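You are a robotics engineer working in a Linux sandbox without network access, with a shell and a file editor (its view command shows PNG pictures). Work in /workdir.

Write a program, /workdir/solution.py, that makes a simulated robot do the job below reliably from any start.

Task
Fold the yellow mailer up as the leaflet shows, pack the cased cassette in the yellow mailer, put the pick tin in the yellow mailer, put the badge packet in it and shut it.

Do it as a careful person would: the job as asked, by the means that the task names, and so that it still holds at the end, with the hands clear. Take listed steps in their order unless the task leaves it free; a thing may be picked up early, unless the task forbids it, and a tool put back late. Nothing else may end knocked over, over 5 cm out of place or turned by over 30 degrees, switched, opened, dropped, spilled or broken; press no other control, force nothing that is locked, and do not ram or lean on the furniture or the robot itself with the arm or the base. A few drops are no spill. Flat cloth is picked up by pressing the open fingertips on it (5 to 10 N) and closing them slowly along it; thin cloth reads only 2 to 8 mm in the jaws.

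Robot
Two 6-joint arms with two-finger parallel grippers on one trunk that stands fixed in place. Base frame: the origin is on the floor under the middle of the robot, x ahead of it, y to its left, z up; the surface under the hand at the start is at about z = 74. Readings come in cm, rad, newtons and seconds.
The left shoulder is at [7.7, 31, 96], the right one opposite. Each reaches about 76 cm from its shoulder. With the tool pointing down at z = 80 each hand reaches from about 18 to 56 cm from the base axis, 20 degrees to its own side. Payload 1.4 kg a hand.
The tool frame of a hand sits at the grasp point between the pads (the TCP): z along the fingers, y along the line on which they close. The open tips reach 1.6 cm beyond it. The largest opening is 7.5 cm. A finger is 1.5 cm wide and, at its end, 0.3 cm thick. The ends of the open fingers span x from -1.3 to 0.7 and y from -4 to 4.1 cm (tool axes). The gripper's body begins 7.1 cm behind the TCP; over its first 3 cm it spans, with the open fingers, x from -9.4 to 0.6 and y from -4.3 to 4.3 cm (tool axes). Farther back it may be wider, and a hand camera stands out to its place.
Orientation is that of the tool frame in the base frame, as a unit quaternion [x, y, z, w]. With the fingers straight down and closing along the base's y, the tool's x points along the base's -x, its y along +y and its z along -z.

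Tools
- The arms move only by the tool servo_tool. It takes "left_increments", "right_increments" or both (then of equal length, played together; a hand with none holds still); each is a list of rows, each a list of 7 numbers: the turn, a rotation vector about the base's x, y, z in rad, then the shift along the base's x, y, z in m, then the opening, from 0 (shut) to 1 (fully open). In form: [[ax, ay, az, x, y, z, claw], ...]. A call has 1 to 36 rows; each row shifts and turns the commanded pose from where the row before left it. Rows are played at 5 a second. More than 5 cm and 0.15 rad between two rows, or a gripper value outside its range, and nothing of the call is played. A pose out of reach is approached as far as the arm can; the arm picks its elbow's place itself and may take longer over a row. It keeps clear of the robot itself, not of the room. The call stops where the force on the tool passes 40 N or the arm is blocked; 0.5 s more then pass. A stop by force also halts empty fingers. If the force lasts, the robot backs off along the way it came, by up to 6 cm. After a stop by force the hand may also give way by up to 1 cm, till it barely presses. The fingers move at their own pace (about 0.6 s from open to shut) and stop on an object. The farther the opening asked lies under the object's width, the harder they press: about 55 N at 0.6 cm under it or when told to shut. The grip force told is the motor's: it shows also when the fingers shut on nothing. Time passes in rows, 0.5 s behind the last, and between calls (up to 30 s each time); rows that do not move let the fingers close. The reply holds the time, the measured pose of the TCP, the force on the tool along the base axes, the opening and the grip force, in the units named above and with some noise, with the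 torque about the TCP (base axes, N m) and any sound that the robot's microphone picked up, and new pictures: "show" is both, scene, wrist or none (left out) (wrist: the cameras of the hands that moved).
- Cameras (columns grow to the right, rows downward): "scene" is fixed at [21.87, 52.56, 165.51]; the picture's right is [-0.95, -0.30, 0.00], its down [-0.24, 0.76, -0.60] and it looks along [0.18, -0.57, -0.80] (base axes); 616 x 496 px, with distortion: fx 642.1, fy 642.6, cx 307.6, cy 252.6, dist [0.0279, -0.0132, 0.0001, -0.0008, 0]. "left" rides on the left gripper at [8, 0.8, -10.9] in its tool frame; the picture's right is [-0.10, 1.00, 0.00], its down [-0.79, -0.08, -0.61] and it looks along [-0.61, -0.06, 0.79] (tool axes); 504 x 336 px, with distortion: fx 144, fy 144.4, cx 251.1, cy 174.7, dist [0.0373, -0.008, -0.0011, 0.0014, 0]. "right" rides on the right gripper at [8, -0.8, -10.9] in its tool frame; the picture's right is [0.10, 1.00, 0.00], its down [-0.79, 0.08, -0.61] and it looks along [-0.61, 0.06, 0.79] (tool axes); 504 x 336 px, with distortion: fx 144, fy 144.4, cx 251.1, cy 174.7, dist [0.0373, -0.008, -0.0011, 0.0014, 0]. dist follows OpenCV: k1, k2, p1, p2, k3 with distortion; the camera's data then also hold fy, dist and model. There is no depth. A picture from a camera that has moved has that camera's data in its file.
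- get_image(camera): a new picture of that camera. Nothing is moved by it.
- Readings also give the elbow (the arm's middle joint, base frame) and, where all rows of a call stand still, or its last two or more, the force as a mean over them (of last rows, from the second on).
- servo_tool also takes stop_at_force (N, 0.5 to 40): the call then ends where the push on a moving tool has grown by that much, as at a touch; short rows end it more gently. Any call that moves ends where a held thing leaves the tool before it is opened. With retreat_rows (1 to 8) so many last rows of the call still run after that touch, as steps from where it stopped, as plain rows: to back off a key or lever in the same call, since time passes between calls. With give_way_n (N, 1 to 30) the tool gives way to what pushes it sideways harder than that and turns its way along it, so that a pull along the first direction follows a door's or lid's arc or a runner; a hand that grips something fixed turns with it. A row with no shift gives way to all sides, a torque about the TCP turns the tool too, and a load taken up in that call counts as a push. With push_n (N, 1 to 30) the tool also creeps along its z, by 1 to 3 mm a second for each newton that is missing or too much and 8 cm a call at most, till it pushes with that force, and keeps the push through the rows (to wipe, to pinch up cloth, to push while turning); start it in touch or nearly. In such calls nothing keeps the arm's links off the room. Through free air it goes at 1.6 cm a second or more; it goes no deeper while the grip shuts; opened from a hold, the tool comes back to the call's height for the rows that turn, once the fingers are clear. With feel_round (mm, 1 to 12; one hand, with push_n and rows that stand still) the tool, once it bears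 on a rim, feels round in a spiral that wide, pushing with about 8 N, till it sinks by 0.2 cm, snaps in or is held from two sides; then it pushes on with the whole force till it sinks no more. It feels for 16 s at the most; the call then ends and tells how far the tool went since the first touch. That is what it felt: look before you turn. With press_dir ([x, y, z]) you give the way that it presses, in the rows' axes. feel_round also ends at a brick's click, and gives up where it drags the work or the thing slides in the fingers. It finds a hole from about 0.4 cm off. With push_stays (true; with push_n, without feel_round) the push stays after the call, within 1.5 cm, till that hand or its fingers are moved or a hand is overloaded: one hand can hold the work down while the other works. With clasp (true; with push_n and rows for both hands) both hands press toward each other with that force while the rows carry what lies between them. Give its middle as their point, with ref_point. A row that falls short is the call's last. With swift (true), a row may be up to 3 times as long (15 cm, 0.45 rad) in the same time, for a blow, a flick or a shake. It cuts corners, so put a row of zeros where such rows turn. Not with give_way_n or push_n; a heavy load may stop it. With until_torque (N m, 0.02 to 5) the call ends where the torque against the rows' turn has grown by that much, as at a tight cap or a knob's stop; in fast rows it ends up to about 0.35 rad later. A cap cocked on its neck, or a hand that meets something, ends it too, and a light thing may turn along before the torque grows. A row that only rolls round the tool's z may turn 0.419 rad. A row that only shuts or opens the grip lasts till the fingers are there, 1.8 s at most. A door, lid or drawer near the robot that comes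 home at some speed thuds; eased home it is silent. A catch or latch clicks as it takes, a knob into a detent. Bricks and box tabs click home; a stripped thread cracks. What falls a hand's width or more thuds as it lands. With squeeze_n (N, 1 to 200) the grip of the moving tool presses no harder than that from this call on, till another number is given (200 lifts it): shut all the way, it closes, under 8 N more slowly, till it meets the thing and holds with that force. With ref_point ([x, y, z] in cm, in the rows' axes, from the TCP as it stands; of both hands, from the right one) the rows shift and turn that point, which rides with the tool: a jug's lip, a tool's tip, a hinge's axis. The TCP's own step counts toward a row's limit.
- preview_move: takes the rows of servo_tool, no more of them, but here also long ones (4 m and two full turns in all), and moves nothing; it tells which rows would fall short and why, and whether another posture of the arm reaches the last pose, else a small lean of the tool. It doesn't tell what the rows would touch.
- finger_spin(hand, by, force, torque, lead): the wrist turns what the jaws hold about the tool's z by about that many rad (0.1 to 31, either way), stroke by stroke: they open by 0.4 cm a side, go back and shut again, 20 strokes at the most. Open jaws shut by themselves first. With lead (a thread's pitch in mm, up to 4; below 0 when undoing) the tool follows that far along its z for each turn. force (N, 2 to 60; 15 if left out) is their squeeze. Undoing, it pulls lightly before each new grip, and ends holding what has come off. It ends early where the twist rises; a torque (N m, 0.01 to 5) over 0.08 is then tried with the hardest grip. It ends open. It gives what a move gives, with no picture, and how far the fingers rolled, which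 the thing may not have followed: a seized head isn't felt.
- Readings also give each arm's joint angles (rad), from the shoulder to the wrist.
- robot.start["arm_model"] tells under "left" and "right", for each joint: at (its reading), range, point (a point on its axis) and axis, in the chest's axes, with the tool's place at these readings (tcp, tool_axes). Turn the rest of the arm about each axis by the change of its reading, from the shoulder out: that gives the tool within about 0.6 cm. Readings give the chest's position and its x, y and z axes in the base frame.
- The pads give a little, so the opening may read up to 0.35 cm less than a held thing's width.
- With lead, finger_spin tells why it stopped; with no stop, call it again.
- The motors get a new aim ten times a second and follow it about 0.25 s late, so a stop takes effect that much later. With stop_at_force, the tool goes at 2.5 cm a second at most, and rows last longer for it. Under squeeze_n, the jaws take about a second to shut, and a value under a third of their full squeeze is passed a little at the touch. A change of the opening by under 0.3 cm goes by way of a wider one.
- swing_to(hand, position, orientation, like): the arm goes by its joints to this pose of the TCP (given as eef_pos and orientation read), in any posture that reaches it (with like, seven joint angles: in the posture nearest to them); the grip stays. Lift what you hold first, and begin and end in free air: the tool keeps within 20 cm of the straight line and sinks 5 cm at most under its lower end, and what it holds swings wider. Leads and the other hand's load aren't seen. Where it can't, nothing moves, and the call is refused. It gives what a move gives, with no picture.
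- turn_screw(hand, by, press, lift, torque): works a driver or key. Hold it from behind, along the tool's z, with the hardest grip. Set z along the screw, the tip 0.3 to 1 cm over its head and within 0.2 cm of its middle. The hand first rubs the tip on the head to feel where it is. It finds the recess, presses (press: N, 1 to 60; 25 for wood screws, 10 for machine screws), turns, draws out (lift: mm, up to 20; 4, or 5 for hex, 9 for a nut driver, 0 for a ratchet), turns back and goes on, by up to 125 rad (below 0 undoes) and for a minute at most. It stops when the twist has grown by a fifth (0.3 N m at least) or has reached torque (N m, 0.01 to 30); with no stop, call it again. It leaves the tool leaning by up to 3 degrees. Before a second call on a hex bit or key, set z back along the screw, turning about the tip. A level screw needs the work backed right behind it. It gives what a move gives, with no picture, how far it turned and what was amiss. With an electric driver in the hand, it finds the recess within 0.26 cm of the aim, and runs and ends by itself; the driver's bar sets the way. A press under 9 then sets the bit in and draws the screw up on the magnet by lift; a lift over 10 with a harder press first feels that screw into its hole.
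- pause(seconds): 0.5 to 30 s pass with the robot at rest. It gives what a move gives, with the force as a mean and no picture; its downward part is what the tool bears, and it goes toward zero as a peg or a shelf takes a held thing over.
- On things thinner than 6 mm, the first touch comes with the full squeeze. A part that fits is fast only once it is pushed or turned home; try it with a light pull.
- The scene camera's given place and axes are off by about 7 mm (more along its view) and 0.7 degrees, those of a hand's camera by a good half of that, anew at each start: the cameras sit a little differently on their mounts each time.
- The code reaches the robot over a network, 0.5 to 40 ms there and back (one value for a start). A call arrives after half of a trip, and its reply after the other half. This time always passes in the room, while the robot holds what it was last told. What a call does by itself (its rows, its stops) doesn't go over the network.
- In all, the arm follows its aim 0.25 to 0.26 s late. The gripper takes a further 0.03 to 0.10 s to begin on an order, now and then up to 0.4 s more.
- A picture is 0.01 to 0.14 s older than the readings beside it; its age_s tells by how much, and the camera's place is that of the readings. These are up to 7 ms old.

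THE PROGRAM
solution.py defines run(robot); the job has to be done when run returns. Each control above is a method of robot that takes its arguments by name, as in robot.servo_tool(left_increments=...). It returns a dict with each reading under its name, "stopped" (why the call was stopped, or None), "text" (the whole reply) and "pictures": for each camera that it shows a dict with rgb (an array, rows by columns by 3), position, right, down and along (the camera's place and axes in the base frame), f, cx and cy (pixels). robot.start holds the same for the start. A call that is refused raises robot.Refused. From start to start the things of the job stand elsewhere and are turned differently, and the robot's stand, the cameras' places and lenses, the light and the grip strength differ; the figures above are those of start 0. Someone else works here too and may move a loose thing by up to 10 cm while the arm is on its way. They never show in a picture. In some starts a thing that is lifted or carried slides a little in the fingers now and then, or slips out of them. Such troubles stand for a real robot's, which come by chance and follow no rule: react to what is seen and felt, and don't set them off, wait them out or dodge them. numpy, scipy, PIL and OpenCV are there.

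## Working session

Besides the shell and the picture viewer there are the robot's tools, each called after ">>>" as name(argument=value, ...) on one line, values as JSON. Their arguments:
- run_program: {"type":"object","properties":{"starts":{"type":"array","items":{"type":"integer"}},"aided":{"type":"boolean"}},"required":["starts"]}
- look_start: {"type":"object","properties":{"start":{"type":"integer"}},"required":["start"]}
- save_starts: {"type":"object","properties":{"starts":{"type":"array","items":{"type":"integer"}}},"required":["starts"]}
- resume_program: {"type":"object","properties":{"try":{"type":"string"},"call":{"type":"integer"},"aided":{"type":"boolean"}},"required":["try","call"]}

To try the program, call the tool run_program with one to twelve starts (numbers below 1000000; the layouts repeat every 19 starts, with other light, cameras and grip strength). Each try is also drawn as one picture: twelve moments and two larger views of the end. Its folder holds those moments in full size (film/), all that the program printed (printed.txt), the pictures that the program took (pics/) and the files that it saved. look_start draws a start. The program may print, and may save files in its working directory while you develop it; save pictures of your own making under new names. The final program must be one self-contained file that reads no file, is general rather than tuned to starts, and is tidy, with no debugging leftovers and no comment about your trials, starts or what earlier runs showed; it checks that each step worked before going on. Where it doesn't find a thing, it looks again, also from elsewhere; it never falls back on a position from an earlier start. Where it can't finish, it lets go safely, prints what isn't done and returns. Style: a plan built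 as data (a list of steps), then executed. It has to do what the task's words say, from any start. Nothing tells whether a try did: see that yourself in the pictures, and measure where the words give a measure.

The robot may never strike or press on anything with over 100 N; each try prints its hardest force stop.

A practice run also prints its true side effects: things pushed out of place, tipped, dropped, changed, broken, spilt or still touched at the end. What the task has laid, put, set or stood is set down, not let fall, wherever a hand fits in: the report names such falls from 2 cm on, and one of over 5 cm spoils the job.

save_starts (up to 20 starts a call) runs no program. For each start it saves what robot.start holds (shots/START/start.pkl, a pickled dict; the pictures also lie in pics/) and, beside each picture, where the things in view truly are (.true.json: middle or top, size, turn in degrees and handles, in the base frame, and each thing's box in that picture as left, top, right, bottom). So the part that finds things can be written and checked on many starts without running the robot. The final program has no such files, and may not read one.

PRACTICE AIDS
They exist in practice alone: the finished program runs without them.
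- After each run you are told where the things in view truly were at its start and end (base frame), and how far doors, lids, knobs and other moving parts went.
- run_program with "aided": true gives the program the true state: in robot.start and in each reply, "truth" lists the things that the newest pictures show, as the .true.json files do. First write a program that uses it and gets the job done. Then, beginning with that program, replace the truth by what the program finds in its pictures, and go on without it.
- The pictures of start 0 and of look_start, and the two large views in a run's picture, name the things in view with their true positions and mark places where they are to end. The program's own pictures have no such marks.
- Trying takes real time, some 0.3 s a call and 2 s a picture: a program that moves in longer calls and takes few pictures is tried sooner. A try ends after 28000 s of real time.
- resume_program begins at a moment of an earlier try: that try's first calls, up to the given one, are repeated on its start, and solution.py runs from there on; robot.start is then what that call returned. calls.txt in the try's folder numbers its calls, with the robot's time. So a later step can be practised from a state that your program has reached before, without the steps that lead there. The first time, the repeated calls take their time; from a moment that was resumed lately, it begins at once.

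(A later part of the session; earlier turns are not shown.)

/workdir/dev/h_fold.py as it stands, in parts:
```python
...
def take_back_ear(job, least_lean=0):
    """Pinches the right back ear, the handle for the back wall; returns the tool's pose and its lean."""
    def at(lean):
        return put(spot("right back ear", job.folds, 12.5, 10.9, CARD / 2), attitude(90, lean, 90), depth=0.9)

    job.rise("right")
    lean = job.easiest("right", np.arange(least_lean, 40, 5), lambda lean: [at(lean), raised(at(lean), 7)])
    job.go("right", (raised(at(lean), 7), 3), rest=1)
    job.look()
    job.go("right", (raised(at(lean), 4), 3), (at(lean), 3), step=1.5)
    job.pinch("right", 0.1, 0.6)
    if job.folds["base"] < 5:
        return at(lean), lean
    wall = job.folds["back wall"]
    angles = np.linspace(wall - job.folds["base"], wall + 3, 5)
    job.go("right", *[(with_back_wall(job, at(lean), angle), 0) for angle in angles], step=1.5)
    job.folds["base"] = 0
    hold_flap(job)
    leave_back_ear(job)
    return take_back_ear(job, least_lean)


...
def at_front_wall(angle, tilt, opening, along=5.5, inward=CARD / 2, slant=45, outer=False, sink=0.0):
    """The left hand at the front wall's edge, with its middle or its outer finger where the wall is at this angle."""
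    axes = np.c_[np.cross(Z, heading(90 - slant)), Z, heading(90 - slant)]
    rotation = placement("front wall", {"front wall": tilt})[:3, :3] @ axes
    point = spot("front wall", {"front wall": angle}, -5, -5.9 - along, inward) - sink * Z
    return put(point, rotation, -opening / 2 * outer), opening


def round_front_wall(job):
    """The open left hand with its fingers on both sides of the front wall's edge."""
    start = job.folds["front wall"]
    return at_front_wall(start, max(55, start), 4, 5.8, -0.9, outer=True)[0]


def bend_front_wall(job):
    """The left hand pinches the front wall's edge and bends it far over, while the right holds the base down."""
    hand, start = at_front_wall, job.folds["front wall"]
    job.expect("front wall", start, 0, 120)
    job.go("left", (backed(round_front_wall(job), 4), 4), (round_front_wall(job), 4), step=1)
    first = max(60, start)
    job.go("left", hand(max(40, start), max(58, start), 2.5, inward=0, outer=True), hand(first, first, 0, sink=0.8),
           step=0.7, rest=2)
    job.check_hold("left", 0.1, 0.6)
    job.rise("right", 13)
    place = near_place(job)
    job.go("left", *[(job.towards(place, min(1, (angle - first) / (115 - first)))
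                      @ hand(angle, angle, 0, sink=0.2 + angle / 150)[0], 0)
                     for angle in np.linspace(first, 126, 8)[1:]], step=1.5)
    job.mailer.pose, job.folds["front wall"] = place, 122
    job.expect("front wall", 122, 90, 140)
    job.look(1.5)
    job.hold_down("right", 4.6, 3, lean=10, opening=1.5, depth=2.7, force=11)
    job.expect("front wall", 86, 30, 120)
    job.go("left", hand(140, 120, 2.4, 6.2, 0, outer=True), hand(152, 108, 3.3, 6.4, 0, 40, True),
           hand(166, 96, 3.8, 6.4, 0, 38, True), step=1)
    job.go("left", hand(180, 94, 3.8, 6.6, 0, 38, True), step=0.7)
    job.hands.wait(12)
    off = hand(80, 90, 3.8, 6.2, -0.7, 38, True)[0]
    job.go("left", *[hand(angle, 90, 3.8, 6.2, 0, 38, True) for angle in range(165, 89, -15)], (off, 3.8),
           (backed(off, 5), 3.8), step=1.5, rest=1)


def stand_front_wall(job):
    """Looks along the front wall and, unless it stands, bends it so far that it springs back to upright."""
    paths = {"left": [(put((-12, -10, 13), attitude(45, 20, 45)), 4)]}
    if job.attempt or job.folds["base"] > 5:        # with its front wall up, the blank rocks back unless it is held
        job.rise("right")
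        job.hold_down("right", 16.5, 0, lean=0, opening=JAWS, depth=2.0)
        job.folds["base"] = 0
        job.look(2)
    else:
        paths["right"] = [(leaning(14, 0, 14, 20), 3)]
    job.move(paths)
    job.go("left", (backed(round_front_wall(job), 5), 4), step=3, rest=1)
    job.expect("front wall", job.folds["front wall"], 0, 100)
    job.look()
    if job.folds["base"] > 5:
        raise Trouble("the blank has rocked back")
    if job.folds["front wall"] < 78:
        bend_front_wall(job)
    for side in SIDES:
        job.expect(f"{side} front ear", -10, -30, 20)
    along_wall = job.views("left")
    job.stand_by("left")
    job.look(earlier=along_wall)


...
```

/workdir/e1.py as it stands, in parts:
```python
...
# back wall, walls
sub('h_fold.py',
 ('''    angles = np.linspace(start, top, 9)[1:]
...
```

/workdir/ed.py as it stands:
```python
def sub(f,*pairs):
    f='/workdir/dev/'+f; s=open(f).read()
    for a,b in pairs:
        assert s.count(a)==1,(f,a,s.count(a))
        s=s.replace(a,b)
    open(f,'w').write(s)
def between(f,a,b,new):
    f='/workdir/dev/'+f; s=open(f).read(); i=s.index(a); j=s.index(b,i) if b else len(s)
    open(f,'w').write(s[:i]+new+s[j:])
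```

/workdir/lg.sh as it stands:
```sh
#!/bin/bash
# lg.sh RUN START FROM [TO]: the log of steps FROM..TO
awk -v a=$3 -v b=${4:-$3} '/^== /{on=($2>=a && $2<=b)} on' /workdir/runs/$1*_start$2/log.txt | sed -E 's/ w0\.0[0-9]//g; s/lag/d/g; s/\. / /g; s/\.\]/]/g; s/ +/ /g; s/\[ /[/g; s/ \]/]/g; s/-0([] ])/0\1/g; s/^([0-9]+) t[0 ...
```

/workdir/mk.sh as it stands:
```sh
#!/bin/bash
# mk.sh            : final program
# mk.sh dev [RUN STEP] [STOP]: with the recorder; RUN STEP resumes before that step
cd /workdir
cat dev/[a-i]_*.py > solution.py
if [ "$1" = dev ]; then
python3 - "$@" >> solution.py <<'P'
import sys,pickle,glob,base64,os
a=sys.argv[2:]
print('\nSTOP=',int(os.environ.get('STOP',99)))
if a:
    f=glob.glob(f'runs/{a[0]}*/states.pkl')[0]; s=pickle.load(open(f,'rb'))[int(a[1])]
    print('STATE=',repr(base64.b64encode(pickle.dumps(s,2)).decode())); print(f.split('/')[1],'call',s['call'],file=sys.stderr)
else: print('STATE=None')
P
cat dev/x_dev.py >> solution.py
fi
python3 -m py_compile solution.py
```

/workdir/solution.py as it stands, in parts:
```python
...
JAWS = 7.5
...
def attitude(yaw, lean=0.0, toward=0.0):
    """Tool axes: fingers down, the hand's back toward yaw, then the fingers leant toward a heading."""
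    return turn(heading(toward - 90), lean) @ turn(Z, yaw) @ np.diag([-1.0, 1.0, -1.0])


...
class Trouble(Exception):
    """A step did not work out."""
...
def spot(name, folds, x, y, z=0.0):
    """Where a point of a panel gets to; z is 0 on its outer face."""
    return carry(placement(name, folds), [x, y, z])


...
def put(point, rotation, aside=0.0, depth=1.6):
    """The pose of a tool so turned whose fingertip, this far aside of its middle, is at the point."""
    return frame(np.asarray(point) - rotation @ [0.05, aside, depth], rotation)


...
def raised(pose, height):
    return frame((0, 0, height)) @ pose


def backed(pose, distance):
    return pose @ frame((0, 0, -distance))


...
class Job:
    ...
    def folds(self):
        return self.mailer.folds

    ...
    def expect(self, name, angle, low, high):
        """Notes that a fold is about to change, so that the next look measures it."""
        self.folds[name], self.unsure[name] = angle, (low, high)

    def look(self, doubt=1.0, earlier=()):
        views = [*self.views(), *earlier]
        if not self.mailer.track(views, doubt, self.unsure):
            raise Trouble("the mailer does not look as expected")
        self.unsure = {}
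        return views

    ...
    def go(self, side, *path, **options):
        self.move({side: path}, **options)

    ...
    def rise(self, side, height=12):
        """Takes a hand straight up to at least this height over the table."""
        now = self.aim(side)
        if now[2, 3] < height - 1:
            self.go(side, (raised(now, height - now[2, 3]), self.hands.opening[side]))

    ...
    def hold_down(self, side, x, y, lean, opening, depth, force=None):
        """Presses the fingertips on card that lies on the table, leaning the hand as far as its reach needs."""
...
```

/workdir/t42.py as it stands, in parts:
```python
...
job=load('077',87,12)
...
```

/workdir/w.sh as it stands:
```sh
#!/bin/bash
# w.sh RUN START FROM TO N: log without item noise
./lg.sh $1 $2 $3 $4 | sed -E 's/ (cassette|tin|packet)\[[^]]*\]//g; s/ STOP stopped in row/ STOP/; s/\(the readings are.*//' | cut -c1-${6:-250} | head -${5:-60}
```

```bash
cd /workdir && python3 - <<'P'
exec(open('/workdir/ed.py').read())
between('h_fold.py','def round_front_wall(job):','    first = max(60, start)\n','''def round_front_wall(angle, along):
    """The open left hand with its outer finger under the front wall, this far from the crease and not in the table."""
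    height = spot("front wall", {"front wall": angle}, 0, -5.9 - along, -0.9)[2]
    return at_front_wall(angle, max(55, angle), 4, along, -0.9, outer=True, sink=min(0, height - 0.55))


def bend_front_wall(job):
    """The left hand pinches the front wall's edge and bends it far over, while the right holds the base down."""
    hand, start = at_front_wall, job.folds["front wall"]
    job.expect("front wall", start, 0, 120)
    job.go("left", round_front_wall(start, 8.3), round_front_wall(start, 6.6), round_front_wall(max(30, start), 5.8),
           step=0.8)
''')
between('h_fold.py','    paths = {"left": [(put((-12, -10, 13)','    job.expect("front wall", job.folds["front wall"], 0, 100)\n','''    job.rise("right")
    job.hold_down("right", 16.5, 0, lean=0, opening=JAWS, depth=2.0)
    job.folds["base"] = 0
    job.go("left", (put((-12, -10, 13), attitude(45, 20, 45)), 4))
    job.look(2)
    job.go("left", (backed(round_front_wall(job.folds["front wall"], 5.8)[0], 5), 4), step=3, rest=1)
''')
sub('h_fold.py',('job.hold_down("right", 4.6, 3, lean=10, opening=1.5, depth=2.7, force=11)','job.hold_down("right", 4.6, 3, lean=10, opening=4, depth=2.7, force=11)'))
P
sed -n '/^def round_front_wall/,/^def front_wall_stands/p' dev/h_fold.py; cat ed.py
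cat > x_inject.py <<'P'

_bend = bend_front_wall
def bend_front_wall(job):
    kind = job.attempt
    if kind == 0:
        job.go("left", (raised(round_front_wall(5, 5.5)[0], 4), 4), (round_front_wall(5, 5.5)[0], 4), step=1, rest=3)
        raise Trouble('injected: pressed flat')
    if kind == 1:
        def ch(*a):
            del job.check_hold; raise Trouble('injected at the pinch')
        job.check_hold = ch
    if kind == 2:
        def hd(*a, **k):
            del job.hold_down; raise Trouble('injected after the first bend')
        job.hold_down = hd
    try: _bend(job)
    finally:
        vars(job).pop('hold_down', None); vars(job).pop('check_hold', None)
    if kind == 3: raise Trouble('injected at the end')
P
STOP=15 ./mk.sh dev 098_start210 12; cat x_inject.py >> solution.py; python3 -m py_compile solution.py
```

```text
def round_front_wall(angle, along):
    """The open left hand with its outer finger under the front wall, this far from the crease and not in the table."""
    height = spot("front wall", {"front wall": angle}, 0, -5.9 - along, -0.9)[2]
    return at_front_wall(angle, max(55, angle), 4, along, -0.9, outer=True, sink=min(0, height - 0.55))


def bend_front_wall(job):
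    """The left hand pinches the front wall's edge and bends it far over, while the right holds the base down."""
    hand, start = at_front_wall, job.folds["front wall"]
    job.expect("front wall", start, 0, 120)
    job.go("left", round_front_wall(start, 8.3), round_front_wall(start, 6.6), round_front_wall(max(30, start), 5.8),
           step=0.8)
    first = max(60, start)
    job.go("left", hand(max(40, start), max(58, start), 2.5, inward=0, outer=True), hand(first, first, 0, sink=0.8),
           step=0.7, rest=2)
    job.check_hold("left", 0.1, 0.6)
    job.rise("right", 13)
    place = near_place(job)
    job.go("left", *[(job.towards(place, min(1, (angle - first) / (115 - first)))
                      @ hand(angle, angle, 0, sink=0.2 + angle / 150)[0], 0)
                     for angle in np.linspace(first, 126, 8)[1:]], step=1.5)
    job.mailer.pose, job.folds["front wall"] = place, 122
    job.expect("front wall", 122, 90, 140)
    job.look(1.5)
    job.hold_down("right", 4.6, 3, lean=10, opening=4, depth=2.7, force=11)
    job.expect("front wall", 86, 30, 120)
    job.go("left", hand(140, 120, 2.4, 6.2, 0, outer=True), hand(152, 108, 3.3, 6.4, 0, 40, True),
           hand(166, 96, 3.8, 6.4, 0, 38, True), step=1)
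    job.go("left", hand(180, 94, 3.8, 6.6, 0, 38, True), step=0.7)
    job.hands.wait(12)
    off = hand(80, 90, 3.8, 6.2, -0.7, 38, True)[0]
    job.go("left", *[hand(angle, 90, 3.8, 6.2, 0, 38, True) for angle in range(165, 89, -15)], (off, 3.8),
           (backed(off, 5), 3.8), step=1.5, rest=1)


def stand_front_wall(job):
    """Looks along the front wall and, unless it stands, bends it so far that it springs back to upright."""
    job.rise("right")
    job.hold_down("right", 16.5, 0, lean=0, opening=JAWS, depth=2.0)
    job.folds["base"] = 0
    job.go("left", (put((-12, -10, 13), attitude(45, 20, 45)), 4))
    job.look(2)
    job.go("left", (backed(round_front_wall(job.folds["front wall"], 5.8)[0], 5), 4), step=3, rest=1)
    job.expect("front wall", job.folds["front wall"], 0, 100)
    job.look()
    if job.folds["base"] > 5:
        raise Trouble("the blank has rocked back")
    if job.folds["front wall"] < 78:
        bend_front_wall(job)
    for side in SIDES:
        job.expect(f"{side} front ear", -10, -30, 20)
    along_wall = job.views("left")
    job.stand_by("left")
    job.look(earlier=along_wall)


def front_wall_stands(job):
def sub(f,*pairs):
    f='/workdir/dev/'+f; s=open(f).read()
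    for a,b in pairs:
        assert s.count(a)==1,(f,a,s.count(a))
        s=s.replace(a,b)
    open(f,'w').write(s)
def between(f,a,b,new):
    f='/workdir/dev/'+f; s=open(f).read(); i=s.index(a); j=s.index(b,i) if b else len(s)
    open(f,'w').write(s[:i]+new+s[j:])098_start210 call 218
```

>>> resume_program(try="098_start210", call=218, aided=true)

```text
start 210: the program ran to its end; ended at 429 s after 155 calls; force stops 0; side effects: mailer right inner is still touched; picture: runs/100_start210/film.png
truly, at the start (base frame, cm): yellow mailer middle [42.7, 8.6, 74.1], turned -105.0 degrees; cased cassette middle [43.9, -31.1, 77.4], turned 5.0 degrees; yellow mailer inside top [43.1, 8.5, 74.3], turned -105.0 degrees; pick tin middle [57.3, 37.4, 74.8], turned 33.0 degrees; badge packet middle [36.1, 37.6, 74.8], turned -1.0 degrees; yellow mailer left front ear middle [36.6, 22.3, 74.1], turned to -0.0 degrees (shut 90.0, open 0.0); yellow mailer left outer wall middle [46.0, 21.2, 74.1], turned to -0.0 degrees (shut 90.0, open 0.0); yellow mailer left wall top middle [47.0, 25.1, 74.1], turned to 0.0 degrees (shut 90.0, open 0.0); yellow mailer front wall middle [33.5, 11.0, 74.1], turned to -0.0 degrees (shut 90.0, open 0.0); yellow mailer left inner wall middle [48.0, 28.9, 74.1], turned to 0.0 degrees (shut 90.0, open 0.0); yellow mailer right front ear middle [30.7, -0.3, 74.1], turned to -0.0 degrees (shut 90.0, open 0.0); yellow mailer right wall top middle [38.5, -7.8, 74.1], turned to 0.0 degrees (shut 90.0, open 0.0); yellow mailer right inner wall middle [37.5, -11.6, 74.1], turned to 0.0 degrees (shut 90.0, open 0.0); yellow mailer left back ear middle [54.8, 17.5, 74.1], turned to 0.0 degrees (shut 90.0, open 0.0);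 yellow mailer right outer wall middle [39.5, -3.9, 74.1], turned to -0.0 degrees (shut 90.0, open 0.0); purple plug middle [43.4, 46.1, 74.6], turned 0.0 degrees
truly, at the end (base frame, cm): yellow mailer middle [38.3, 1.0, 74.2], turned -92.0 degrees; cased cassette middle [36.1, -30.5, 77.4], turned 0.0 degrees; yellow mailer inside top [38.7, 0.9, 74.3], turned -92.0 degrees; pick tin middle [57.3, 37.4, 74.8], turned 33.0 degrees; badge packet middle [36.1, 37.6, 74.8], turned -1.0 degrees; yellow mailer right wall top middle [37.7, -16.0, 74.1], turned to -0.6 degrees (shut 90.0, open 0.0); yellow mailer right outer wall middle [37.9, -12.0, 74.2], turned to 0.0 degrees (shut 90.0, open 0.0); yellow mailer right inner wall middle [37.6, -19.9, 74.1], turned to 0.6 degrees (shut 90.0, open 0.0); yellow mailer right front ear middle [34.6, -7.9, 77.8], turned to 90.4 degrees (shut 90.0, open 0.0); yellow mailer left front ear middle [35.2, 10.0, 77.8], turned to 90.4 degrees (shut 90.0, open 0.0); yellow mailer right back ear middle [45.3, -8.6, 78.3], turned to 83.0 degrees (shut 90.0, open 0.0); yellow mailer left back ear middle [46.0, 9.7, 78.3], turned to 88.3 degrees (shut 90.0, open 0.0); yellow mailer front wall middle [32.3, 1.2, 77.8], turned to 87.0 degrees (shut 90.0, open 0.0); yellow mailer left outer wall middle [38.8, 13.9, 74.2], turned to 0.0 degrees (shut 90.0, open 0.0); yellow mailer left wall top middle [39.0, 17.9, 74.2], turned to 0.0 degrees (shut 90.0, open 0.0); yellow mailer left inner wall middle [39.1, 21.8, 74.2], turned to -0.0 degrees (shut 90.0, open 0.0)
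truly, parts that move: yellow mailer left front ear turns from 90 (shut) to 0 (open) degrees: -0 at the start, -23.2 to 163.4 on the way, 90.4 at the end; yellow mailer left outer wall turns from 90 (shut) to 0 (open) degrees: -0 at the start, -0 to 1.8 on the way, 0 at the end; yellow mailer left wall top turns from 90 (shut) to 0 (open) degrees: 0 at the start, 0 to 0.2 on the way, 0 at the end; yellow mailer front wall turns from 90 (shut) to 0 (open) degrees: -0 at the start, -0 to 145 on the way, 87 at the end; yellow mailer left inner wall turns from 90 (shut) to 0 (open) degrees: 0 at the start, -0.3 to 0 on the way, -0 at the end; yellow mailer right front ear turns from 90 (shut) to 0 (open) degrees: -0 at the start, -23.2 to 163.8 on the way, 90.4 at the end; yellow mailer right wall top turns from 90 (shut) to 0 (open) degrees: 0 at the start, -0.6 to 0.2 on the way, -0.6 at the end; yellow mailer right inner wall turns from 90 (shut) to 0 (open) degrees: 0 at the start, -0.1 to 0.6 on the way, 0.6 at the end
Trouble (stand the front wall up): injected: pressed flat.
Not yet done: stand the front wall up.
Trouble (stand the front wall up): injected at the pinch.
Not yet done: stand the front wall up.
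Trouble (stand the front wall up): injected after the first bend.
Not yet done: stand the front wall up.
Trouble (stand the front wall up): injected at the end.
Not yet done: stand the front wall up.
stopped before 15 t 429.1
```

```bash
cd /workdir && ./w.sh 100 210 12 12 130 170 | grep -v " 22[0-9][0-9]>\| 280>\|>104[0-9] "
```

```text
== 12 stand the front wall up call 218 t 237
221 1742 L[-12.1 -9.9 12.9] d[0.2 -0.1 0.1] F[-2 -4 -3] w3.97
 LOOK0 pics..3 ok 0.70/575 0.4s M[42.1 1.9 74 -90.5] err[0.2 0.4 0.5] 
225 1744 L[-8.5 -12 5.5] d[0 -0.1 0] F[0 -1 2] w3.97
 LOOK1 pics..6 ok 0.71/560 0.5s M[42.1 2 74.1 -90.3] err[0.2 0.5 0.7] fw=23(22)
229 1750>2406 L[-4.7 -9.5 2.2] d[-0.3 -0.3 -0.5] F[0 0 2] w3.96 | fw=8
# Trouble (stand the front wall up): injected: pressed flat.
 LOOK2 pics..9 ok 0.77/616 0.6s M[41.7 2.2 74 -91.1] err[0.2 0.5 -0.1] fw=15(16)
# Not yet done: stand the front wall up.
242 1742 L[-12.2 -9.9 12.8] d[0.3 0 0.3] F[1 2 0] w4.05
 LOOK3 pics..12 ok 0.75/471 0.4s M[41.7 2.2 74 -91] err[0.2 0.5 0] 
246 1744 L[-8.4 -11.9 4.9] d[-0.1 -0.3 -0.3] F[1 0 0] w4.05
 LOOK4 pics..15 ok 0.76/483 0.5s M[41.7 2.2 74.1 -90.7] err[0.2 0.5 0.3] fw=16(16)
250 2416>1712 L[-5.1 -10.5 2.9] d[0.1 0.7 0.5] F[0 -3 -5] w4.05 | fw=21
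251 2416>1715 L[-5 -8.3 5.1] d[0.1 -0.3 -1] F[-6 -7 10] w0.24 | fw=56 M[42.6 1.4 74.1 -93 0]
# Trouble (stand the front wall up): injected at the pinch.
 LOOK5 pics..18 ok 0.72/687 0.6s M[44 1.7 73.9 -93.9] err[0.2 0.6 0.1] fw=27(27)
# Not yet done: stand the front wall up.
264 1742 L[-12.2 -9.9 13.2] d[0.2 0 -0.2] F[-3 -5 -1] w4.05
 LOOK6 pics..21 ok 0.70/574 0.4s M[44.1 1.5 74 -94] err[0.3 0.4 0] 
268 1744 L[-8.5 -11.9 6] d[0 -0.1 -0.1] F[0 0 4] w4.05
 LOOK7 pics..24 ok 0.71/517 0.5s M[44.1 1.6 74.1 -93.7] err[0.3 0.5 0.3] fw=29(27)
272 2416>1712 L[-5.1 -10 3.2] d[0.1 0.2 0.2] F[-1 -1 3] w4.05
273 2416>1715 L[-4.9 -8.5 4.8] d[0 -0.1 -0.7] F[-3 -5 4] w0.22 | fw=58 M[44.4 0.8 74.1 -95 0]
274 1718>979 R[16.6 0.1 11] d[-0.1 -0.2 0.4] F[0 1 -2] w7.48
275 2416>1720 L[-3.8 -9.4 5] d[-0.8 -1.2 -1.7] F[0 -2 4] w0.22 | fw=122 M[37.7 0.5 74.3 -90 1]
 LOOK8 pics..27 ok 0.76/589 0.5s M[37.8 1 74.2 -90] err[0.1 0.5 0] fw=120(122)
# Trouble (stand the front wall up): injected after the first bend.
 LOOK9 pics..30 ok 0.79/640 0.6s M[42.3 0.4 74 -99.1] err[0.2 0.5 -0.1] fw=64(65)
# Not yet done: stand the front wall up.
290 1742 L[-12 -10 12.9] d[0.1 0 0.1] F[-3 -4 0] w4.04
 LOOK10 pics..33 ok 0.80/549 0.5s M[42.3 0.3 74 -99.1] err[0.2 0.4 -0.1] 
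294 1744 L[-8.4 -9.1 9.2] d[-0.1 -0.1 -0.2] F[0 -2 1] w4.04
 LOOK11 pics..36 ok 0.74/503 0.5s M[42.3 0.4 74.1 -98.9] err[0.2 0.5 0.1] fw=50(65)
298 2416>1712 L[-4.9 -9.1 5] d[-0.1 0.3 0.1] F[1 -4 4] w4.04
299 2416>1715 L[-4.8 -8.7 4.7] d[-0.2 0.1 -0.6] F[-1 -5 6] w0.26 | fw=60
300 1718>979 R[16.6 -0.2 10.9] d[-0.1 0.1 0.4] F[-1 3 -3] w7.47
301 2416>1720 L[-4.4 -8.4 4.8] d[-0.8 -1 -1.6] F[1 -4 6] w0.26 | fw=123 M[37.4 0.7 74.4 -90 2]
 LOOK12 pics..39 ok 0.75/570 0.5s M[37.8 1 74.2 -89.9] err[0.4 0.3 0.1] fw=121(123)
311 2416>1728 L[-5 -0.2 3.1] d[0.1 2.3 -1.2] F[-4 -3 7] w3.81 g2 | lfe=-6 fw=138 rfe=-6 bw=32
312 2416>1730 L[-4.9 0 2.6] d[0 2.4 -2.2] F[-5 -1 15] w3.80 g4 | lfe=-18 fw=144 rfe=-18
313 1731>292 (lF[-5 -3 14]) | lfe=-23 rfe=-23
314 2416>1733 L[-8.1 -5.9 9.9] d[0.1 0 0.2] F[0 -1 -2] w3.76 | lfe=-10 fw=86 rfe=-10
# Trouble (stand the front wall up): injected at the end.
 LOOK13 pics..42 ok 0.80/742 0.6s M[37.8 1.6 74 -91.1] err[0.2 0.5 -0.1] fw=85(86)
# Not yet done: stand the front wall up.
327 1742 L[-12.1 -9.8 13.2] d[0.2 -0.2 -0.2] F[-4 -1 2] w4.07
 LOOK14 pics..45 ok 0.81/553 0.4s M[37.8 1.5 74 -91] err[0.2 0.4 0] 
331 1744 L[-8.6 -5.8 9.7] d[0.1 0 -0.2] F[-1 -3 0] w4.07
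 LOOK15 pics..48 ok 0.74/474 0.5s M[37.9 1.5 74 -91] err[0.3 0.4 0] fw=87(86)
336 1754>1087 L[-21.3 -4.4 16.9] d[-0.1 0 0.1] F[-1 -1 -1] w4.07
 LOOK16 pics..52 ok 0.73/741 0.5s M[37.9 1.6 74 -91] err[0.3 0.5 0] rfe=-9(-10) lfe=-9(-10)
```

```bash
cd /workdir && ./mk.sh && awk 'length>120{print FILENAME": "FNR}' solution.py; python3 -m pyflakes solution.py 2>&1 | head; cp solution.py solution_101.py
```

```text
python3.13: No module named pyflakes
```

>>> run_program(starts=[212,213,214,215,216,217,218,219,220,221,222,223])

```text
start 212: the program ran to its end; ended at 674 s after 548 calls; force stops 0; side effects: none; picture: runs/101_start212/film.png
truly, at the start (base frame, cm): yellow mailer middle [27.0, -15.1, 74.1], turned -89.0 degrees; cased cassette middle [37.2, -47.9, 77.4], turned -34.0 degrees; yellow mailer inside top [27.4, -15.1, 74.3], turned -89.0 degrees; pick tin middle [40.1, 9.1, 74.8], turned 110.0 degrees; badge packet middle [36.6, 20.7, 74.8], turned -138.0 degrees; yellow mailer left wall top middle [26.8, 1.9, 74.1], turned to 0.0 degrees (shut 90.0, open 0.0); yellow mailer left outer wall middle [26.8, -2.1, 74.1], turned to -0.0 degrees (shut 90.0, open 0.0); yellow mailer left inner wall middle [26.7, 5.8, 74.1], turned to 0.0 degrees (shut 90.0, open 0.0); yellow mailer right wall top middle [27.2, -32.1, 74.1], turned to 0.0 degrees (shut 90.0, open 0.0); yellow mailer right inner wall middle [27.3, -36.0, 74.1], turned to 0.0 degrees (shut 90.0, open 0.0); yellow mailer right outer wall middle [27.2, -28.1, 74.1], turned to -0.0 degrees (shut 90.0, open 0.0); yellow mailer right back ear middle [36.6, -26.6, 74.1], turned to 0.0 degrees (shut 90.0, open 0.0); yellow mailer left back ear middle [36.2, -3.3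, 74.1], turned to 0.0 degrees (shut 90.0, open 0.0); yellow mailer left front ear middle [17.4, -3.6, 74.1], turned to -0.0 degrees (shut 90.0, open 0.0); yellow mailer right lid wing middle [46.1, -25.8, 74.1], turned to 0.0 degrees (shut 90.0, open 0.0); yellow mailer right front ear middle [17.7, -26.9, 74.1], turned to -0.0 degrees (shut 90.0, open 0.0)
truly, at the end (base frame, cm): yellow mailer left wall top middle [37.0, 6.6, 81.5], turned to 86.3 degrees (shut 90.0, open 0.0); yellow mailer right wall top middle [38.1, -11.4, 81.5], turned to 87.4 degrees (shut 90.0, open 0.0); yellow mailer left front ear middle [33.5, 6.4, 77.9], turned to 89.5 degrees (shut 90.0, open 0.0); yellow mailer left outer wall middle [37.0, 6.9, 77.8], turned to 89.6 degrees (shut 90.0, open 0.0); yellow mailer left lid wing middle [37.9, 5.8, 78.6], turned to 89.2 degrees (shut 90.0, open 0.0); yellow mailer left inner wall middle [37.0, 6.2, 77.9], turned to 93.1 degrees (shut 90.0, open 0.0); yellow mailer right front ear middle [34.6, -11.6, 77.9], turned to 89.5 degrees (shut 90.0, open 0.0); yellow mailer right outer wall middle [38.1, -11.8, 77.8], turned to 89.6 degrees (shut 90.0, open 0.0); yellow mailer right inner wall middle [38.1, -11.1, 77.9], turned to 92.1 degrees (shut 90.0, open 0.0); yellow mailer right lid wing middle [38.9, -10.6, 78.6], turned to 89.1 degrees (shut 90.0, open 0.0); purple plug middle [28.4, 31.1, 74.6], turned 0.0 degrees; yellow mailer lid middle [38.3, -2.4, 81.3], turned to 96.2 degrees (shut 90.0, open 0.0); yellow mailer tuck flap middle [32.3, -2.7, 77.9], turned to 82.7 degrees (shut 90.0, open 0.0); yellow mailer front wall middle [31.4, -2.8, 77.8], turned to 85.7 degrees (shut 90.0, open 0.0); yellow mailer back wall middle [43.8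, -2.1, 77.8], turned to 85.0 degrees (shut 90.0, open 0.0); orange plug middle [52.4, 37.7, 74.6], turned 0.0 degrees
truly, parts that move: yellow mailer left wall top turns from 90 (shut) to 0 (open) degrees: 0 at the start, -0.2 to 99 on the way, 86.3 at the end; yellow mailer left outer wall turns from 90 (shut) to 0 (open) degrees: -0 at the start, -0.1 to 90.4 on the way, 89.6 at the end; yellow mailer left inner wall turns from 90 (shut) to 0 (open) degrees: 0 at the start, -0.1 to 119.7 on the way, 93.1 at the end; yellow mailer right wall top turns from 90 (shut) to 0 (open) degrees: 0 at the start, -0.5 to 91 on the way, 87.4 at the end; yellow mailer right inner wall turns from 90 (shut) to 0 (open) degrees: 0 at the start, -0.1 to 120.4 on the way, 92.1 at the end; yellow mailer right outer wall turns from 90 (shut) to 0 (open) degrees: -0 at the start, -0.2 to 90.4 on the way, 89.6 at the end; yellow mailer right back ear turns from 90 (shut) to 0 (open) degrees: 0 at the start, 0 to 172 on the way, 89.5 at the end; yellow mailer left back ear turns from 90 (shut) to 0 (open) degrees: 0 at the start, 0 to 172 on the way, 89.5 at the end
The mailer is folded, packed and shut.

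start 213: the program ran to its end; ended at 724 s after 592 calls; force stops 0; side effects: none; picture: runs/101_start213/film.png
truly, at the start (base frame, cm): yellow mailer middle [30.5, -8.9, 74.1], turned -103.0 degrees; cased cassette middle [52.4, -37.8, 77.4], turned 16.0 degrees; yellow mailer inside top [30.9, -9.0, 74.3], turned -103.0 degrees; pick tin middle [49.7, 8.4, 74.8], turned 4.0 degrees; badge packet middle [28.0, 20.5, 74.8], turned -3.0 degrees; yellow mailer left wall top middle [34.4, 7.7, 74.1], turned to 0.0 degrees (shut 90.0, open 0.0); yellow mailer right back ear middle [37.0, -22.4, 74.1], turned to 0.0 degrees (shut 90.0, open 0.0); yellow mailer left inner wall middle [35.3, 11.5, 74.1], turned to 0.0 degrees (shut 90.0, open 0.0); yellow mailer left outer wall middle [33.5, 3.8, 74.1], turned to -0.0 degrees (shut 90.0, open 0.0); yellow mailer right outer wall middle [27.5, -21.5, 74.1], turned to -0.0 degrees (shut 90.0, open 0.0); yellow mailer right wall top middle [26.6, -25.4, 74.1], turned to 0.0 degrees (shut 90.0, open 0.0); yellow mailer left front ear middle [24.0, 4.6, 74.1], turned to -0.0 degrees (shut 90.0, open 0.0); yellow mailer right inner wall middle [25.7, -29.2, 74.1], turned to 0.0 degrees (shut 90.0, open 0.0); yellow mailer right lid wing middle [46.4, -23.8, 74.1], turned to 0.0 degrees (shut 90.0, open 0.0); yellow mailer left back ear middle [42.3, 0.3, 74.1], turned to 0.0 degrees (shut 90.0, open 0.0); yellow mailer back wall middle [39.8, -11.1, 74.1], turned to -0.0 degrees (shut 90.0, open 0.0)
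truly, at the end (base frame, cm): yellow mailer left wall top middle [39.0, 7.0, 81.5], turned to 86.0 degrees (shut 90.0, open 0.0); yellow mailer right wall top middle [39.6, -11.0, 81.5], turned to 89.2 degrees (shut 90.0, open 0.0); yellow mailer left front ear middle [35.4, 6.9, 77.9], turned to 89.5 degrees (shut 90.0, open 0.0); yellow mailer left outer wall middle [39.0, 7.4, 77.8], turned to 89.6 degrees (shut 90.0, open 0.0); yellow mailer left lid wing middle [39.9, 6.3, 78.5], turned to 89.2 degrees (shut 90.0, open 0.0); yellow mailer left inner wall middle [39.0, 6.6, 77.9], turned to 93.5 degrees (shut 90.0, open 0.0); yellow mailer right front ear middle [36.1, -11.1, 77.9], turned to 89.5 degrees (shut 90.0, open 0.0); yellow mailer right outer wall middle [39.6, -11.3, 77.8], turned to 89.6 degrees (shut 90.0, open 0.0); yellow mailer right inner wall middle [39.6, -10.6, 77.9], turned to 90.4 degrees (shut 90.0, open 0.0); yellow mailer right lid wing middle [40.6, -10.2, 78.5], turned to 89.0 degrees (shut 90.0, open 0.0); purple plug middle [28.4, 31.1, 74.6], turned 0.0 degrees; yellow mailer lid middle [40.2, -2.0, 81.3], turned to 97.0 degrees (shut 90.0, open 0.0); yellow mailer tuck flap middle [34.1, -2.2, 77.8], turned to 81.8 degrees (shut 90.0, open 0.0); yellow mailer front wall middle [33.1, -2.2, 77.8], turned to 85.4 degrees (shut 90.0, open 0.0); yellow mailer back wall middle [45.5, -1.8, 77.8], turned to 84.5 degrees (shut 90.0, open 0.0); orange plug middle [52.4, 37.7, 74.6], turned 0.0 degrees
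truly, parts that move: yellow mailer left wall top turns from 90 (shut) to 0 (open) degrees: 0 at the start, -0.4 to 99 on the way, 86 at the end; yellow mailer right back ear turns from 90 (shut) to 0 (open) degrees: 0 at the start, 0 to 172 on the way, 89.5 at the end; yellow mailer left inner wall turns from 90 (shut) to 0 (open) degrees: 0 at the start, 0 to 118.6 on the way, 93.5 at the end; yellow mailer left outer wall turns from 90 (shut) to 0 (open) degrees: -0 at the start, -0.1 to 90.4 on the way, 89.6 at the end; yellow mailer right outer wall turns from 90 (shut) to 0 (open) degrees: -0 at the start, -0.1 to 90.4 on the way, 89.6 at the end; yellow mailer right wall top turns from 90 (shut) to 0 (open) degrees: 0 at the start, 0 to 97.6 on the way, 89.2 at the end; yellow mailer left front ear turns from 90 (shut) to 0 (open) degrees: -0 at the start, -23.5 to 163.5 on the way, 89.5 at the end; yellow mailer right inner wall turns from 90 (shut) to 0 (open) degrees: 0 at the start, -0.1 to 119.4 on the way, 90.4 at the end
Not yet done: pack the cased cassette.
The mailer is folded, packed and shut.

start 214: the program ran to its end; ended at 677 s after 567 calls; force stops 0; side effects: none; picture: runs/101_start214/film.png
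truly, at the start (base frame, cm): yellow mailer middle [36.1, -8.6, 74.1], turned -93.0 degrees; cased cassette middle [34.6, -37.5, 77.4], turned -16.0 degrees; yellow mailer inside top [36.5, -8.6, 74.3], turned -93.0 degrees; pick tin middle [32.4, 27.2, 74.8], turned 105.0 degrees; badge packet middle [51.2, 19.6, 74.8], turned -42.0 degrees; yellow mailer right outer wall middle [35.5, -21.6, 74.1], turned to -0.0 degrees (shut 90.0, open 0.0); yellow mailer right wall top middle [35.3, -25.6, 74.1], turned to 0.0 degrees (shut 90.0, open 0.0); yellow mailer right back ear middle [44.9, -20.7, 74.1], turned to 0.0 degrees (shut 90.0, open 0.0); yellow mailer right front ear middle [26.1, -19.8, 74.1], turned to -0.0 degrees (shut 90.0, open 0.0); yellow mailer right inner wall middle [35.1, -29.5, 74.1], turned to 0.0 degrees (shut 90.0, open 0.0); yellow mailer back wall middle [45.7, -9.1, 74.1], turned to -0.0 degrees (shut 90.0, open 0.0); yellow mailer front wall middle [26.6, -8.2, 74.1], turned to -0.0 degrees (shut 90.0, open 0.0); yellow mailer left front ear middle [27.2, 3.5, 74.1], turned to -0.0 degrees (shut 90.0, open 0.0); yellow mailer right lid wing middle [54.5, -20.4, 74.1], turned to 0.0 degrees (shut 90.0, open 0.0); yellow mailer left wall top middle [36.9, 8.4, 74.1], turned to 0.0 degrees (shut 90.0, open 0.0); yellow mailer left outer wall middle [36.7, 4.4, 74.1], turned to -0.0 degrees (shut 90.0, open 0.0)
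truly, at the end (base frame, cm): yellow mailer left wall top middle [37.7, 7.2, 81.5], turned to 85.9 degrees (shut 90.0, open 0.0); yellow mailer right wall top middle [39.3, -10.8, 81.5], turned to 87.1 degrees (shut 90.0, open 0.0); yellow mailer left front ear middle [34.1, 6.9, 77.9], turned to 89.5 degrees (shut 90.0, open 0.0); yellow mailer left outer wall middle [37.7, 7.6, 77.8], turned to 89.6 degrees (shut 90.0, open 0.0); yellow mailer left lid wing middle [38.7, 6.5, 78.6], turned to 89.1 degrees (shut 90.0, open 0.0); yellow mailer left inner wall middle [37.7, 6.8, 77.9], turned to 93.6 degrees (shut 90.0, open 0.0); yellow mailer right front ear middle [35.7, -11.1, 77.9], turned to 89.5 degrees (shut 90.0, open 0.0); yellow mailer right outer wall middle [39.3, -11.1, 77.8], turned to 89.6 degrees (shut 90.0, open 0.0); yellow mailer right inner wall middle [39.2, -10.4, 77.9], turned to 92.4 degrees (shut 90.0, open 0.0); yellow mailer right lid wing middle [40.1, -9.9, 78.6], turned to 89.1 degrees (shut 90.0, open 0.0); yellow mailer lid middle [39.3, -1.7, 81.3], turned to 96.5 degrees (shut 90.0, open 0.0); yellow mailer tuck flap middle [33.2, -2.2, 77.9], turned to 82.3 degrees (shut 90.0, open 0.0); yellow mailer front wall middle [32.2, -2.3, 77.8], turned to 84.4 degrees (shut 90.0, open 0.0); yellow mailer back wall middle [44.7, -1.2, 77.8], turned to 84.7 degrees (shut 90.0, open 0.0); purple plug middle [33.4, 41.1, 74.6], turned 0.0 degrees; blue plug middle [30.4, 42.7, 74.6], turned 0.0 degrees
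truly, parts that move: yellow mailer right outer wall turns from 90 (shut) to 0 (open) degrees: -0 at the start, -0 to 90.4 on the way, 89.6 at the end; yellow mailer right wall top turns from 90 (shut) to 0 (open) degrees: 0 at the start, -0.4 to 95.5 on the way, 87.1 at the end; yellow mailer right back ear turns from 90 (shut) to 0 (open) degrees: 0 at the start, 0 to 172 on the way, 89.5 at the end; yellow mailer right front ear turns from 90 (shut) to 0 (open) degrees: -0 at the start, -19.3 to 162.4 on the way, 89.5 at the end; yellow mailer right inner wall turns from 90 (shut) to 0 (open) degrees: 0 at the start, -0.1 to 116.6 on the way, 92.4 at the end; yellow mailer back wall turns from 90 (shut) to 0 (open) degrees: -0 at the start, -0.1 to 92.3 on the way, 84.7 at the end; yellow mailer front wall turns from 90 (shut) to 0 (open) degrees: -0 at the start, -0 to 143.6 on the way, 84.4 at the end; yellow mailer left front ear turns from 90 (shut) to 0 (open) degrees: -0 at the start, -19.3 to 166 on the way, 89.5 at the end
Trouble (roll the left wall in): the mailer does not look as expected.
Not yet done: roll the left wall in.
The mailer is folded, packed and shut.

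start 215: the program ran to its end; ended at 710 s after 597 calls; force stops 2, the hardest at 40 N; side effects: none; picture: runs/101_start215/film.png
truly, at the start (base frame, cm): yellow mailer middle [32.6, -3.9, 74.1], turned -103.0 degrees; cased cassette middle [50.3, -36.3, 77.4], turned -44.0 degrees; yellow mailer inside top [33.0, -3.9, 74.3], turned -103.0 degrees; pick tin middle [27.3, 22.3, 74.8], turned -118.0 degrees; badge packet middle [37.1, 27.4, 74.8], turned -1.0 degrees; yellow mailer left front ear middle [26.1, 9.7, 74.1], turned to -0.0 degrees (shut 90.0, open 0.0); yellow mailer left wall top middle [36.5, 12.7, 74.1], turned to 0.0 degrees (shut 90.0, open 0.0); yellow mailer left inner wall middle [37.4, 16.5, 74.1], turned to 0.0 degrees (shut 90.0, open 0.0); yellow mailer left outer wall middle [35.6, 8.8, 74.1], turned to -0.0 degrees (shut 90.0, open 0.0); yellow mailer right front ear middle [20.7, -13.0, 74.1], turned to -0.0 degrees (shut 90.0, open 0.0); yellow mailer right outer wall middle [29.5, -16.5, 74.1], turned to -0.0 degrees (shut 90.0, open 0.0); yellow mailer front wall middle [23.3, -1.6, 74.1], turned to -0.0 degrees (shut 90.0, open 0.0); yellow mailer right wall top middle [28.6, -20.4, 74.1], turned to 0.0 degrees (shut 90.0, open 0.0); yellow mailer left back ear middle [44.4, 5.3, 74.1], turned to 0.0 degrees (shut 90.0, open 0.0); yellow mailer right inner wall middle [27.7, -24.2, 74.1], turned to 0.0 degrees (shut 90.0, open 0.0); yellow mailer right back ear middle [39.0, -17.4, 74.1], turned to 0.0 degrees (shut 90.0, open 0.0)
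truly, at the end (base frame, cm): yellow mailer left wall top middle [37.4, 7.4, 81.5], turned to 85.7 degrees (shut 90.0, open 0.0); yellow mailer right wall top middle [37.3, -10.7, 81.5], turned to 87.3 degrees (shut 90.0, open 0.0); yellow mailer left front ear middle [33.7, 7.4, 77.9], turned to 89.5 degrees (shut 90.0, open 0.0); yellow mailer left outer wall middle [37.4, 7.7, 77.8], turned to 89.6 degrees (shut 90.0, open 0.0); yellow mailer left lid wing middle [38.3, 6.6, 78.6], turned to 89.2 degrees (shut 90.0, open 0.0); yellow mailer left inner wall middle [37.4, 7.0, 77.9], turned to 93.7 degrees (shut 90.0, open 0.0); yellow mailer right front ear middle [33.7, -10.7, 77.9], turned to 89.5 degrees (shut 90.0, open 0.0); yellow mailer right outer wall middle [37.3, -11.0, 77.8], turned to 89.6 degrees (shut 90.0, open 0.0); yellow mailer right lid wing middle [38.2, -9.9, 78.6], turned to 89.2 degrees (shut 90.0, open 0.0); yellow mailer right inner wall middle [37.3, -10.3, 77.9], turned to 92.1 degrees (shut 90.0, open 0.0); yellow mailer right back ear middle [40.9, -10.7, 77.9], turned to 89.5 degrees (shut 90.0, open 0.0); yellow mailer lid middle [38.2, -1.7, 81.3], turned to 96.6 degrees (shut 90.0, open 0.0); yellow mailer tuck flap middle [32.1, -1.6, 77.9], turned to 82.2 degrees (shut 90.0, open 0.0); yellow mailer front wall middle [31.1, -1.6, 77.8], turned to 84.3 degrees (shut 90.0, open 0.0); yellow mailer back wall middle [43.6, -1.7, 77.8], turned to 84.6 degrees (shut 90.0, open 0.0); purple plug middle [28.4, 41.1, 74.6], turned 0.0 degrees
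truly, parts that move: yellow mailer left front ear turns from 90 (shut) to 0 (open) degrees: -0 at the start, -19.9 to 165.2 on the way, 89.5 at the end; yellow mailer left wall top turns from 90 (shut) to 0 (open) degrees: 0 at the start, -0.1 to 97.3 on the way, 85.7 at the end; yellow mailer left inner wall turns from 90 (shut) to 0 (open) degrees: 0 at the start, -0.1 to 119.4 on the way, 93.7 at the end; yellow mailer left outer wall turns from 90 (shut) to 0 (open) degrees: -0 at the start, -0.4 to 90.4 on the way, 89.6 at the end; yellow mailer right front ear turns from 90 (shut) to 0 (open) degrees: -0 at the start, -19.9 to 164.7 on the way, 89.5 at the end; yellow mailer right outer wall turns from 90 (shut) to 0 (open) degrees: -0 at the start, -0 to 90.4 on the way, 89.6 at the end; yellow mailer front wall turns from 90 (shut) to 0 (open) degrees: -0 at the start, -0 to 144.2 on the way, 84.3 at the end; yellow mailer right wall top turns from 90 (shut) to 0 (open) degrees: 0 at the start, -0.2 to 90.8 on the way, 87.3 at the end
Trouble (stand the front wall up): the arms stopped in row 3 (right hand): the force on the tool passed its limit at 40 N (the readings are from after the stop); the commanded pose is now the measured one.
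Not yet done: stand the front wall up.
The mailer is folded, packed and shut.

start 216: the program ran to its end; ended at 800 s after 658 calls; force stops 0; side effects: none; picture: runs/101_start216/film.png
truly, at the start (base frame, cm): yellow mailer middle [44.4, -14.5, 74.1], turned -124.0 degrees; cased cassette middle [45.0, -46.0, 77.4], turned -12.0 degrees; yellow mailer inside top [44.7, -14.7, 74.3], turned -124.0 degrees; pick tin middle [44.7, 19.3, 74.8], turned -133.0 degrees; badge packet middle [33.5, 5.5, 74.8], turned -17.0 degrees; yellow mailer right front ear middle [30.1, -18.9, 74.1], turned to -0.0 degrees (shut 90.0, open 0.0); yellow mailer right outer wall middle [37.1, -25.3, 74.1], turned to -0.0 degrees (shut 90.0, open 0.0); yellow mailer right wall top middle [34.9, -28.6, 74.1], turned to 0.0 degrees (shut 90.0, open 0.0); yellow mailer right inner wall middle [32.7, -31.8, 74.1], turned to 0.0 degrees (shut 90.0, open 0.0); yellow mailer front wall middle [36.5, -9.2, 74.1], turned to -0.0 degrees (shut 90.0, open 0.0); yellow mailer left front ear middle [43.2, 0.4, 74.1], turned to -0.0 degrees (shut 90.0, open 0.0); yellow mailer right back ear middle [45.6, -29.4, 74.1], turned to 0.0 degrees (shut 90.0, open 0.0); yellow mailer back wall middle [52.3, -19.9, 74.1], turned to -0.0 degrees (shut 90.0, open 0.0); yellow mailer left outer wall middle [51.7, -3.8, 74.1], turned to -0.0 degrees (shut 90.0, open 0.0); yellow mailer right lid wing middle [53.9, -34.2, 74.1], turned to 0.0 degrees (shut 90.0, open 0.0); yellow mailer left wall top middle [54.0, -0.5, 74.1], turned to 0.0 degrees (shut 90.0, open 0.0)
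truly, at the end (base frame, cm): pick tin middle [34.7, -6.8, 75.1], turned -171.0 degrees; badge packet middle [33.4, -0.9, 75.1], turned 10.0 degrees; yellow mailer left wall top middle [34.8, 5.8, 81.5], turned to 86.7 degrees (shut 90.0, open 0.0); yellow mailer right wall top middle [36.5, -12.2, 81.5], turned to 88.9 degrees (shut 90.0, open 0.0); yellow mailer left lid wing middle [35.6, 5.1, 79.3], turned to 89.1 degrees (shut 90.0, open 0.0); yellow mailer left outer wall middle [34.8, 6.1, 77.8], turned to 89.6 degrees (shut 90.0, open 0.0); yellow mailer right front ear middle [32.9, -12.5, 77.9], turned to 89.5 degrees (shut 90.0, open 0.0); yellow mailer right lid wing middle [37.1, -11.3, 79.2], turned to 89.1 degrees (shut 90.0, open 0.0); yellow mailer left front ear middle [31.3, 5.5, 77.9], turned to 89.5 degrees (shut 90.0, open 0.0); yellow mailer left inner wall middle [34.9, 5.4, 77.9], turned to 92.8 degrees (shut 90.0, open 0.0); yellow mailer right outer wall middle [36.5, -12.5, 77.8], turned to 89.6 degrees (shut 90.0, open 0.0); yellow mailer right inner wall middle [36.4, -11.8, 77.9], turned to 90.6 degrees (shut 90.0, open 0.0); purple plug middle [38.4, 31.1, 74.6], turned 0.0 degrees; blue plug middle [35.4, 32.7, 74.6], turned 0.0 degrees; yellow mailer lid middle [36.6, -3.1, 82.0], turned to 90.6 degrees (shut 90.0, open 0.0); yellow mailer tuck flap middle [30.4, -3.7, 79.3], turned to 86.7 degrees (shut 90.0, open 0.0)
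truly, parts that move: yellow mailer right front ear turns from 90 (shut) to 0 (open) degrees: -0 at the start, -24.6 to 163.9 on the way, 89.5 at the end; yellow mailer right outer wall turns from 90 (shut) to 0 (open) degrees: -0 at the start, -0.1 to 91.2 on the way, 89.6 at the end; yellow mailer right wall top turns from 90 (shut) to 0 (open) degrees: 0 at the start, 0 to 91.3 on the way, 88.9 at the end; yellow mailer right inner wall turns from 90 (shut) to 0 (open) degrees: 0 at the start, -0.2 to 122.6 on the way, 90.6 at the end; yellow mailer front wall turns from 90 (shut) to 0 (open) degrees: -0 at the start, -0 to 145.5 on the way, 85.5 at the end; yellow mailer left front ear turns from 90 (shut) to 0 (open) degrees: -0 at the start, -24.6 to 162.7 on the way, 89.5 at the end; yellow mailer right back ear turns from 90 (shut) to 0 (open) degrees: 0 at the start, 0 to 172 on the way, 89.5 at the end; yellow mailer back wall turns from 90 (shut) to 0 (open) degrees: -0 at the start, -0 to 92.3 on the way, 83.8 at the end
Trouble (make room for folding): the left fingers read 0.0 cm.
Not yet done: make room for folding.
Not yet done: square the blank up.
Not yet done: square the blank up.
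Trouble (roll the right wall in): the tabs of the right wall do not click home.
Not yet done: roll the right wall in.
The mailer is folded, packed and shut.

start 217: the program ran to its end; ended at 714 s after 600 calls; force stops 0; side effects: none; picture: runs/101_start217/film.png
truly, at the start (base frame, cm): yellow mailer middle [45.3, 2.0, 74.1], turned -57.0 degrees; cased cassette middle [58.2, -30.9, 77.4], turned -14.0 degrees; yellow mailer inside top [45.7, 2.2, 74.3], turned -57.0 degrees; pick tin middle [58.3, 32.5, 74.8], turned 25.0 degrees; badge packet middle [43.7, 35.6, 74.8], turned -179.0 degrees; yellow mailer front wall middle [37.3, -3.1, 74.1], turned to -0.0 degrees (shut 90.0, open 0.0); yellow mailer right front ear middle [43.7, -12.9, 74.1], turned to -0.0 degrees (shut 90.0, open 0.0); yellow mailer left inner wall middle [34.0, 19.6, 74.1], turned to 0.0 degrees (shut 90.0, open 0.0); yellow mailer left wall top middle [36.1, 16.3, 74.1], turned to 0.0 degrees (shut 90.0, open 0.0); yellow mailer left outer wall middle [38.3, 12.9, 74.1], turned to -0.0 degrees (shut 90.0, open 0.0); yellow mailer left front ear middle [31.1, 6.7, 74.1], turned to -0.0 degrees (shut 90.0, open 0.0); yellow mailer left back ear middle [46.9, 16.9, 74.1], turned to 0.0 degrees (shut 90.0, open 0.0); yellow mailer right outer wall middle [52.4, -8.9, 74.1], turned to -0.0 degrees (shut 90.0, open 0.0); yellow mailer right wall top middle [54.5, -12.3, 74.1], turned to 0.0 degrees (shut 90.0, open 0.0); yellow mailer right inner wall middle [56.7, -15.6, 74.1], turned to 0.0 degrees (shut 90.0, open 0.0); yellow mailer left lid wing middle [55.3, 21.5, 74.1], turned to 0.0 degrees (shut 90.0, open 0.0)
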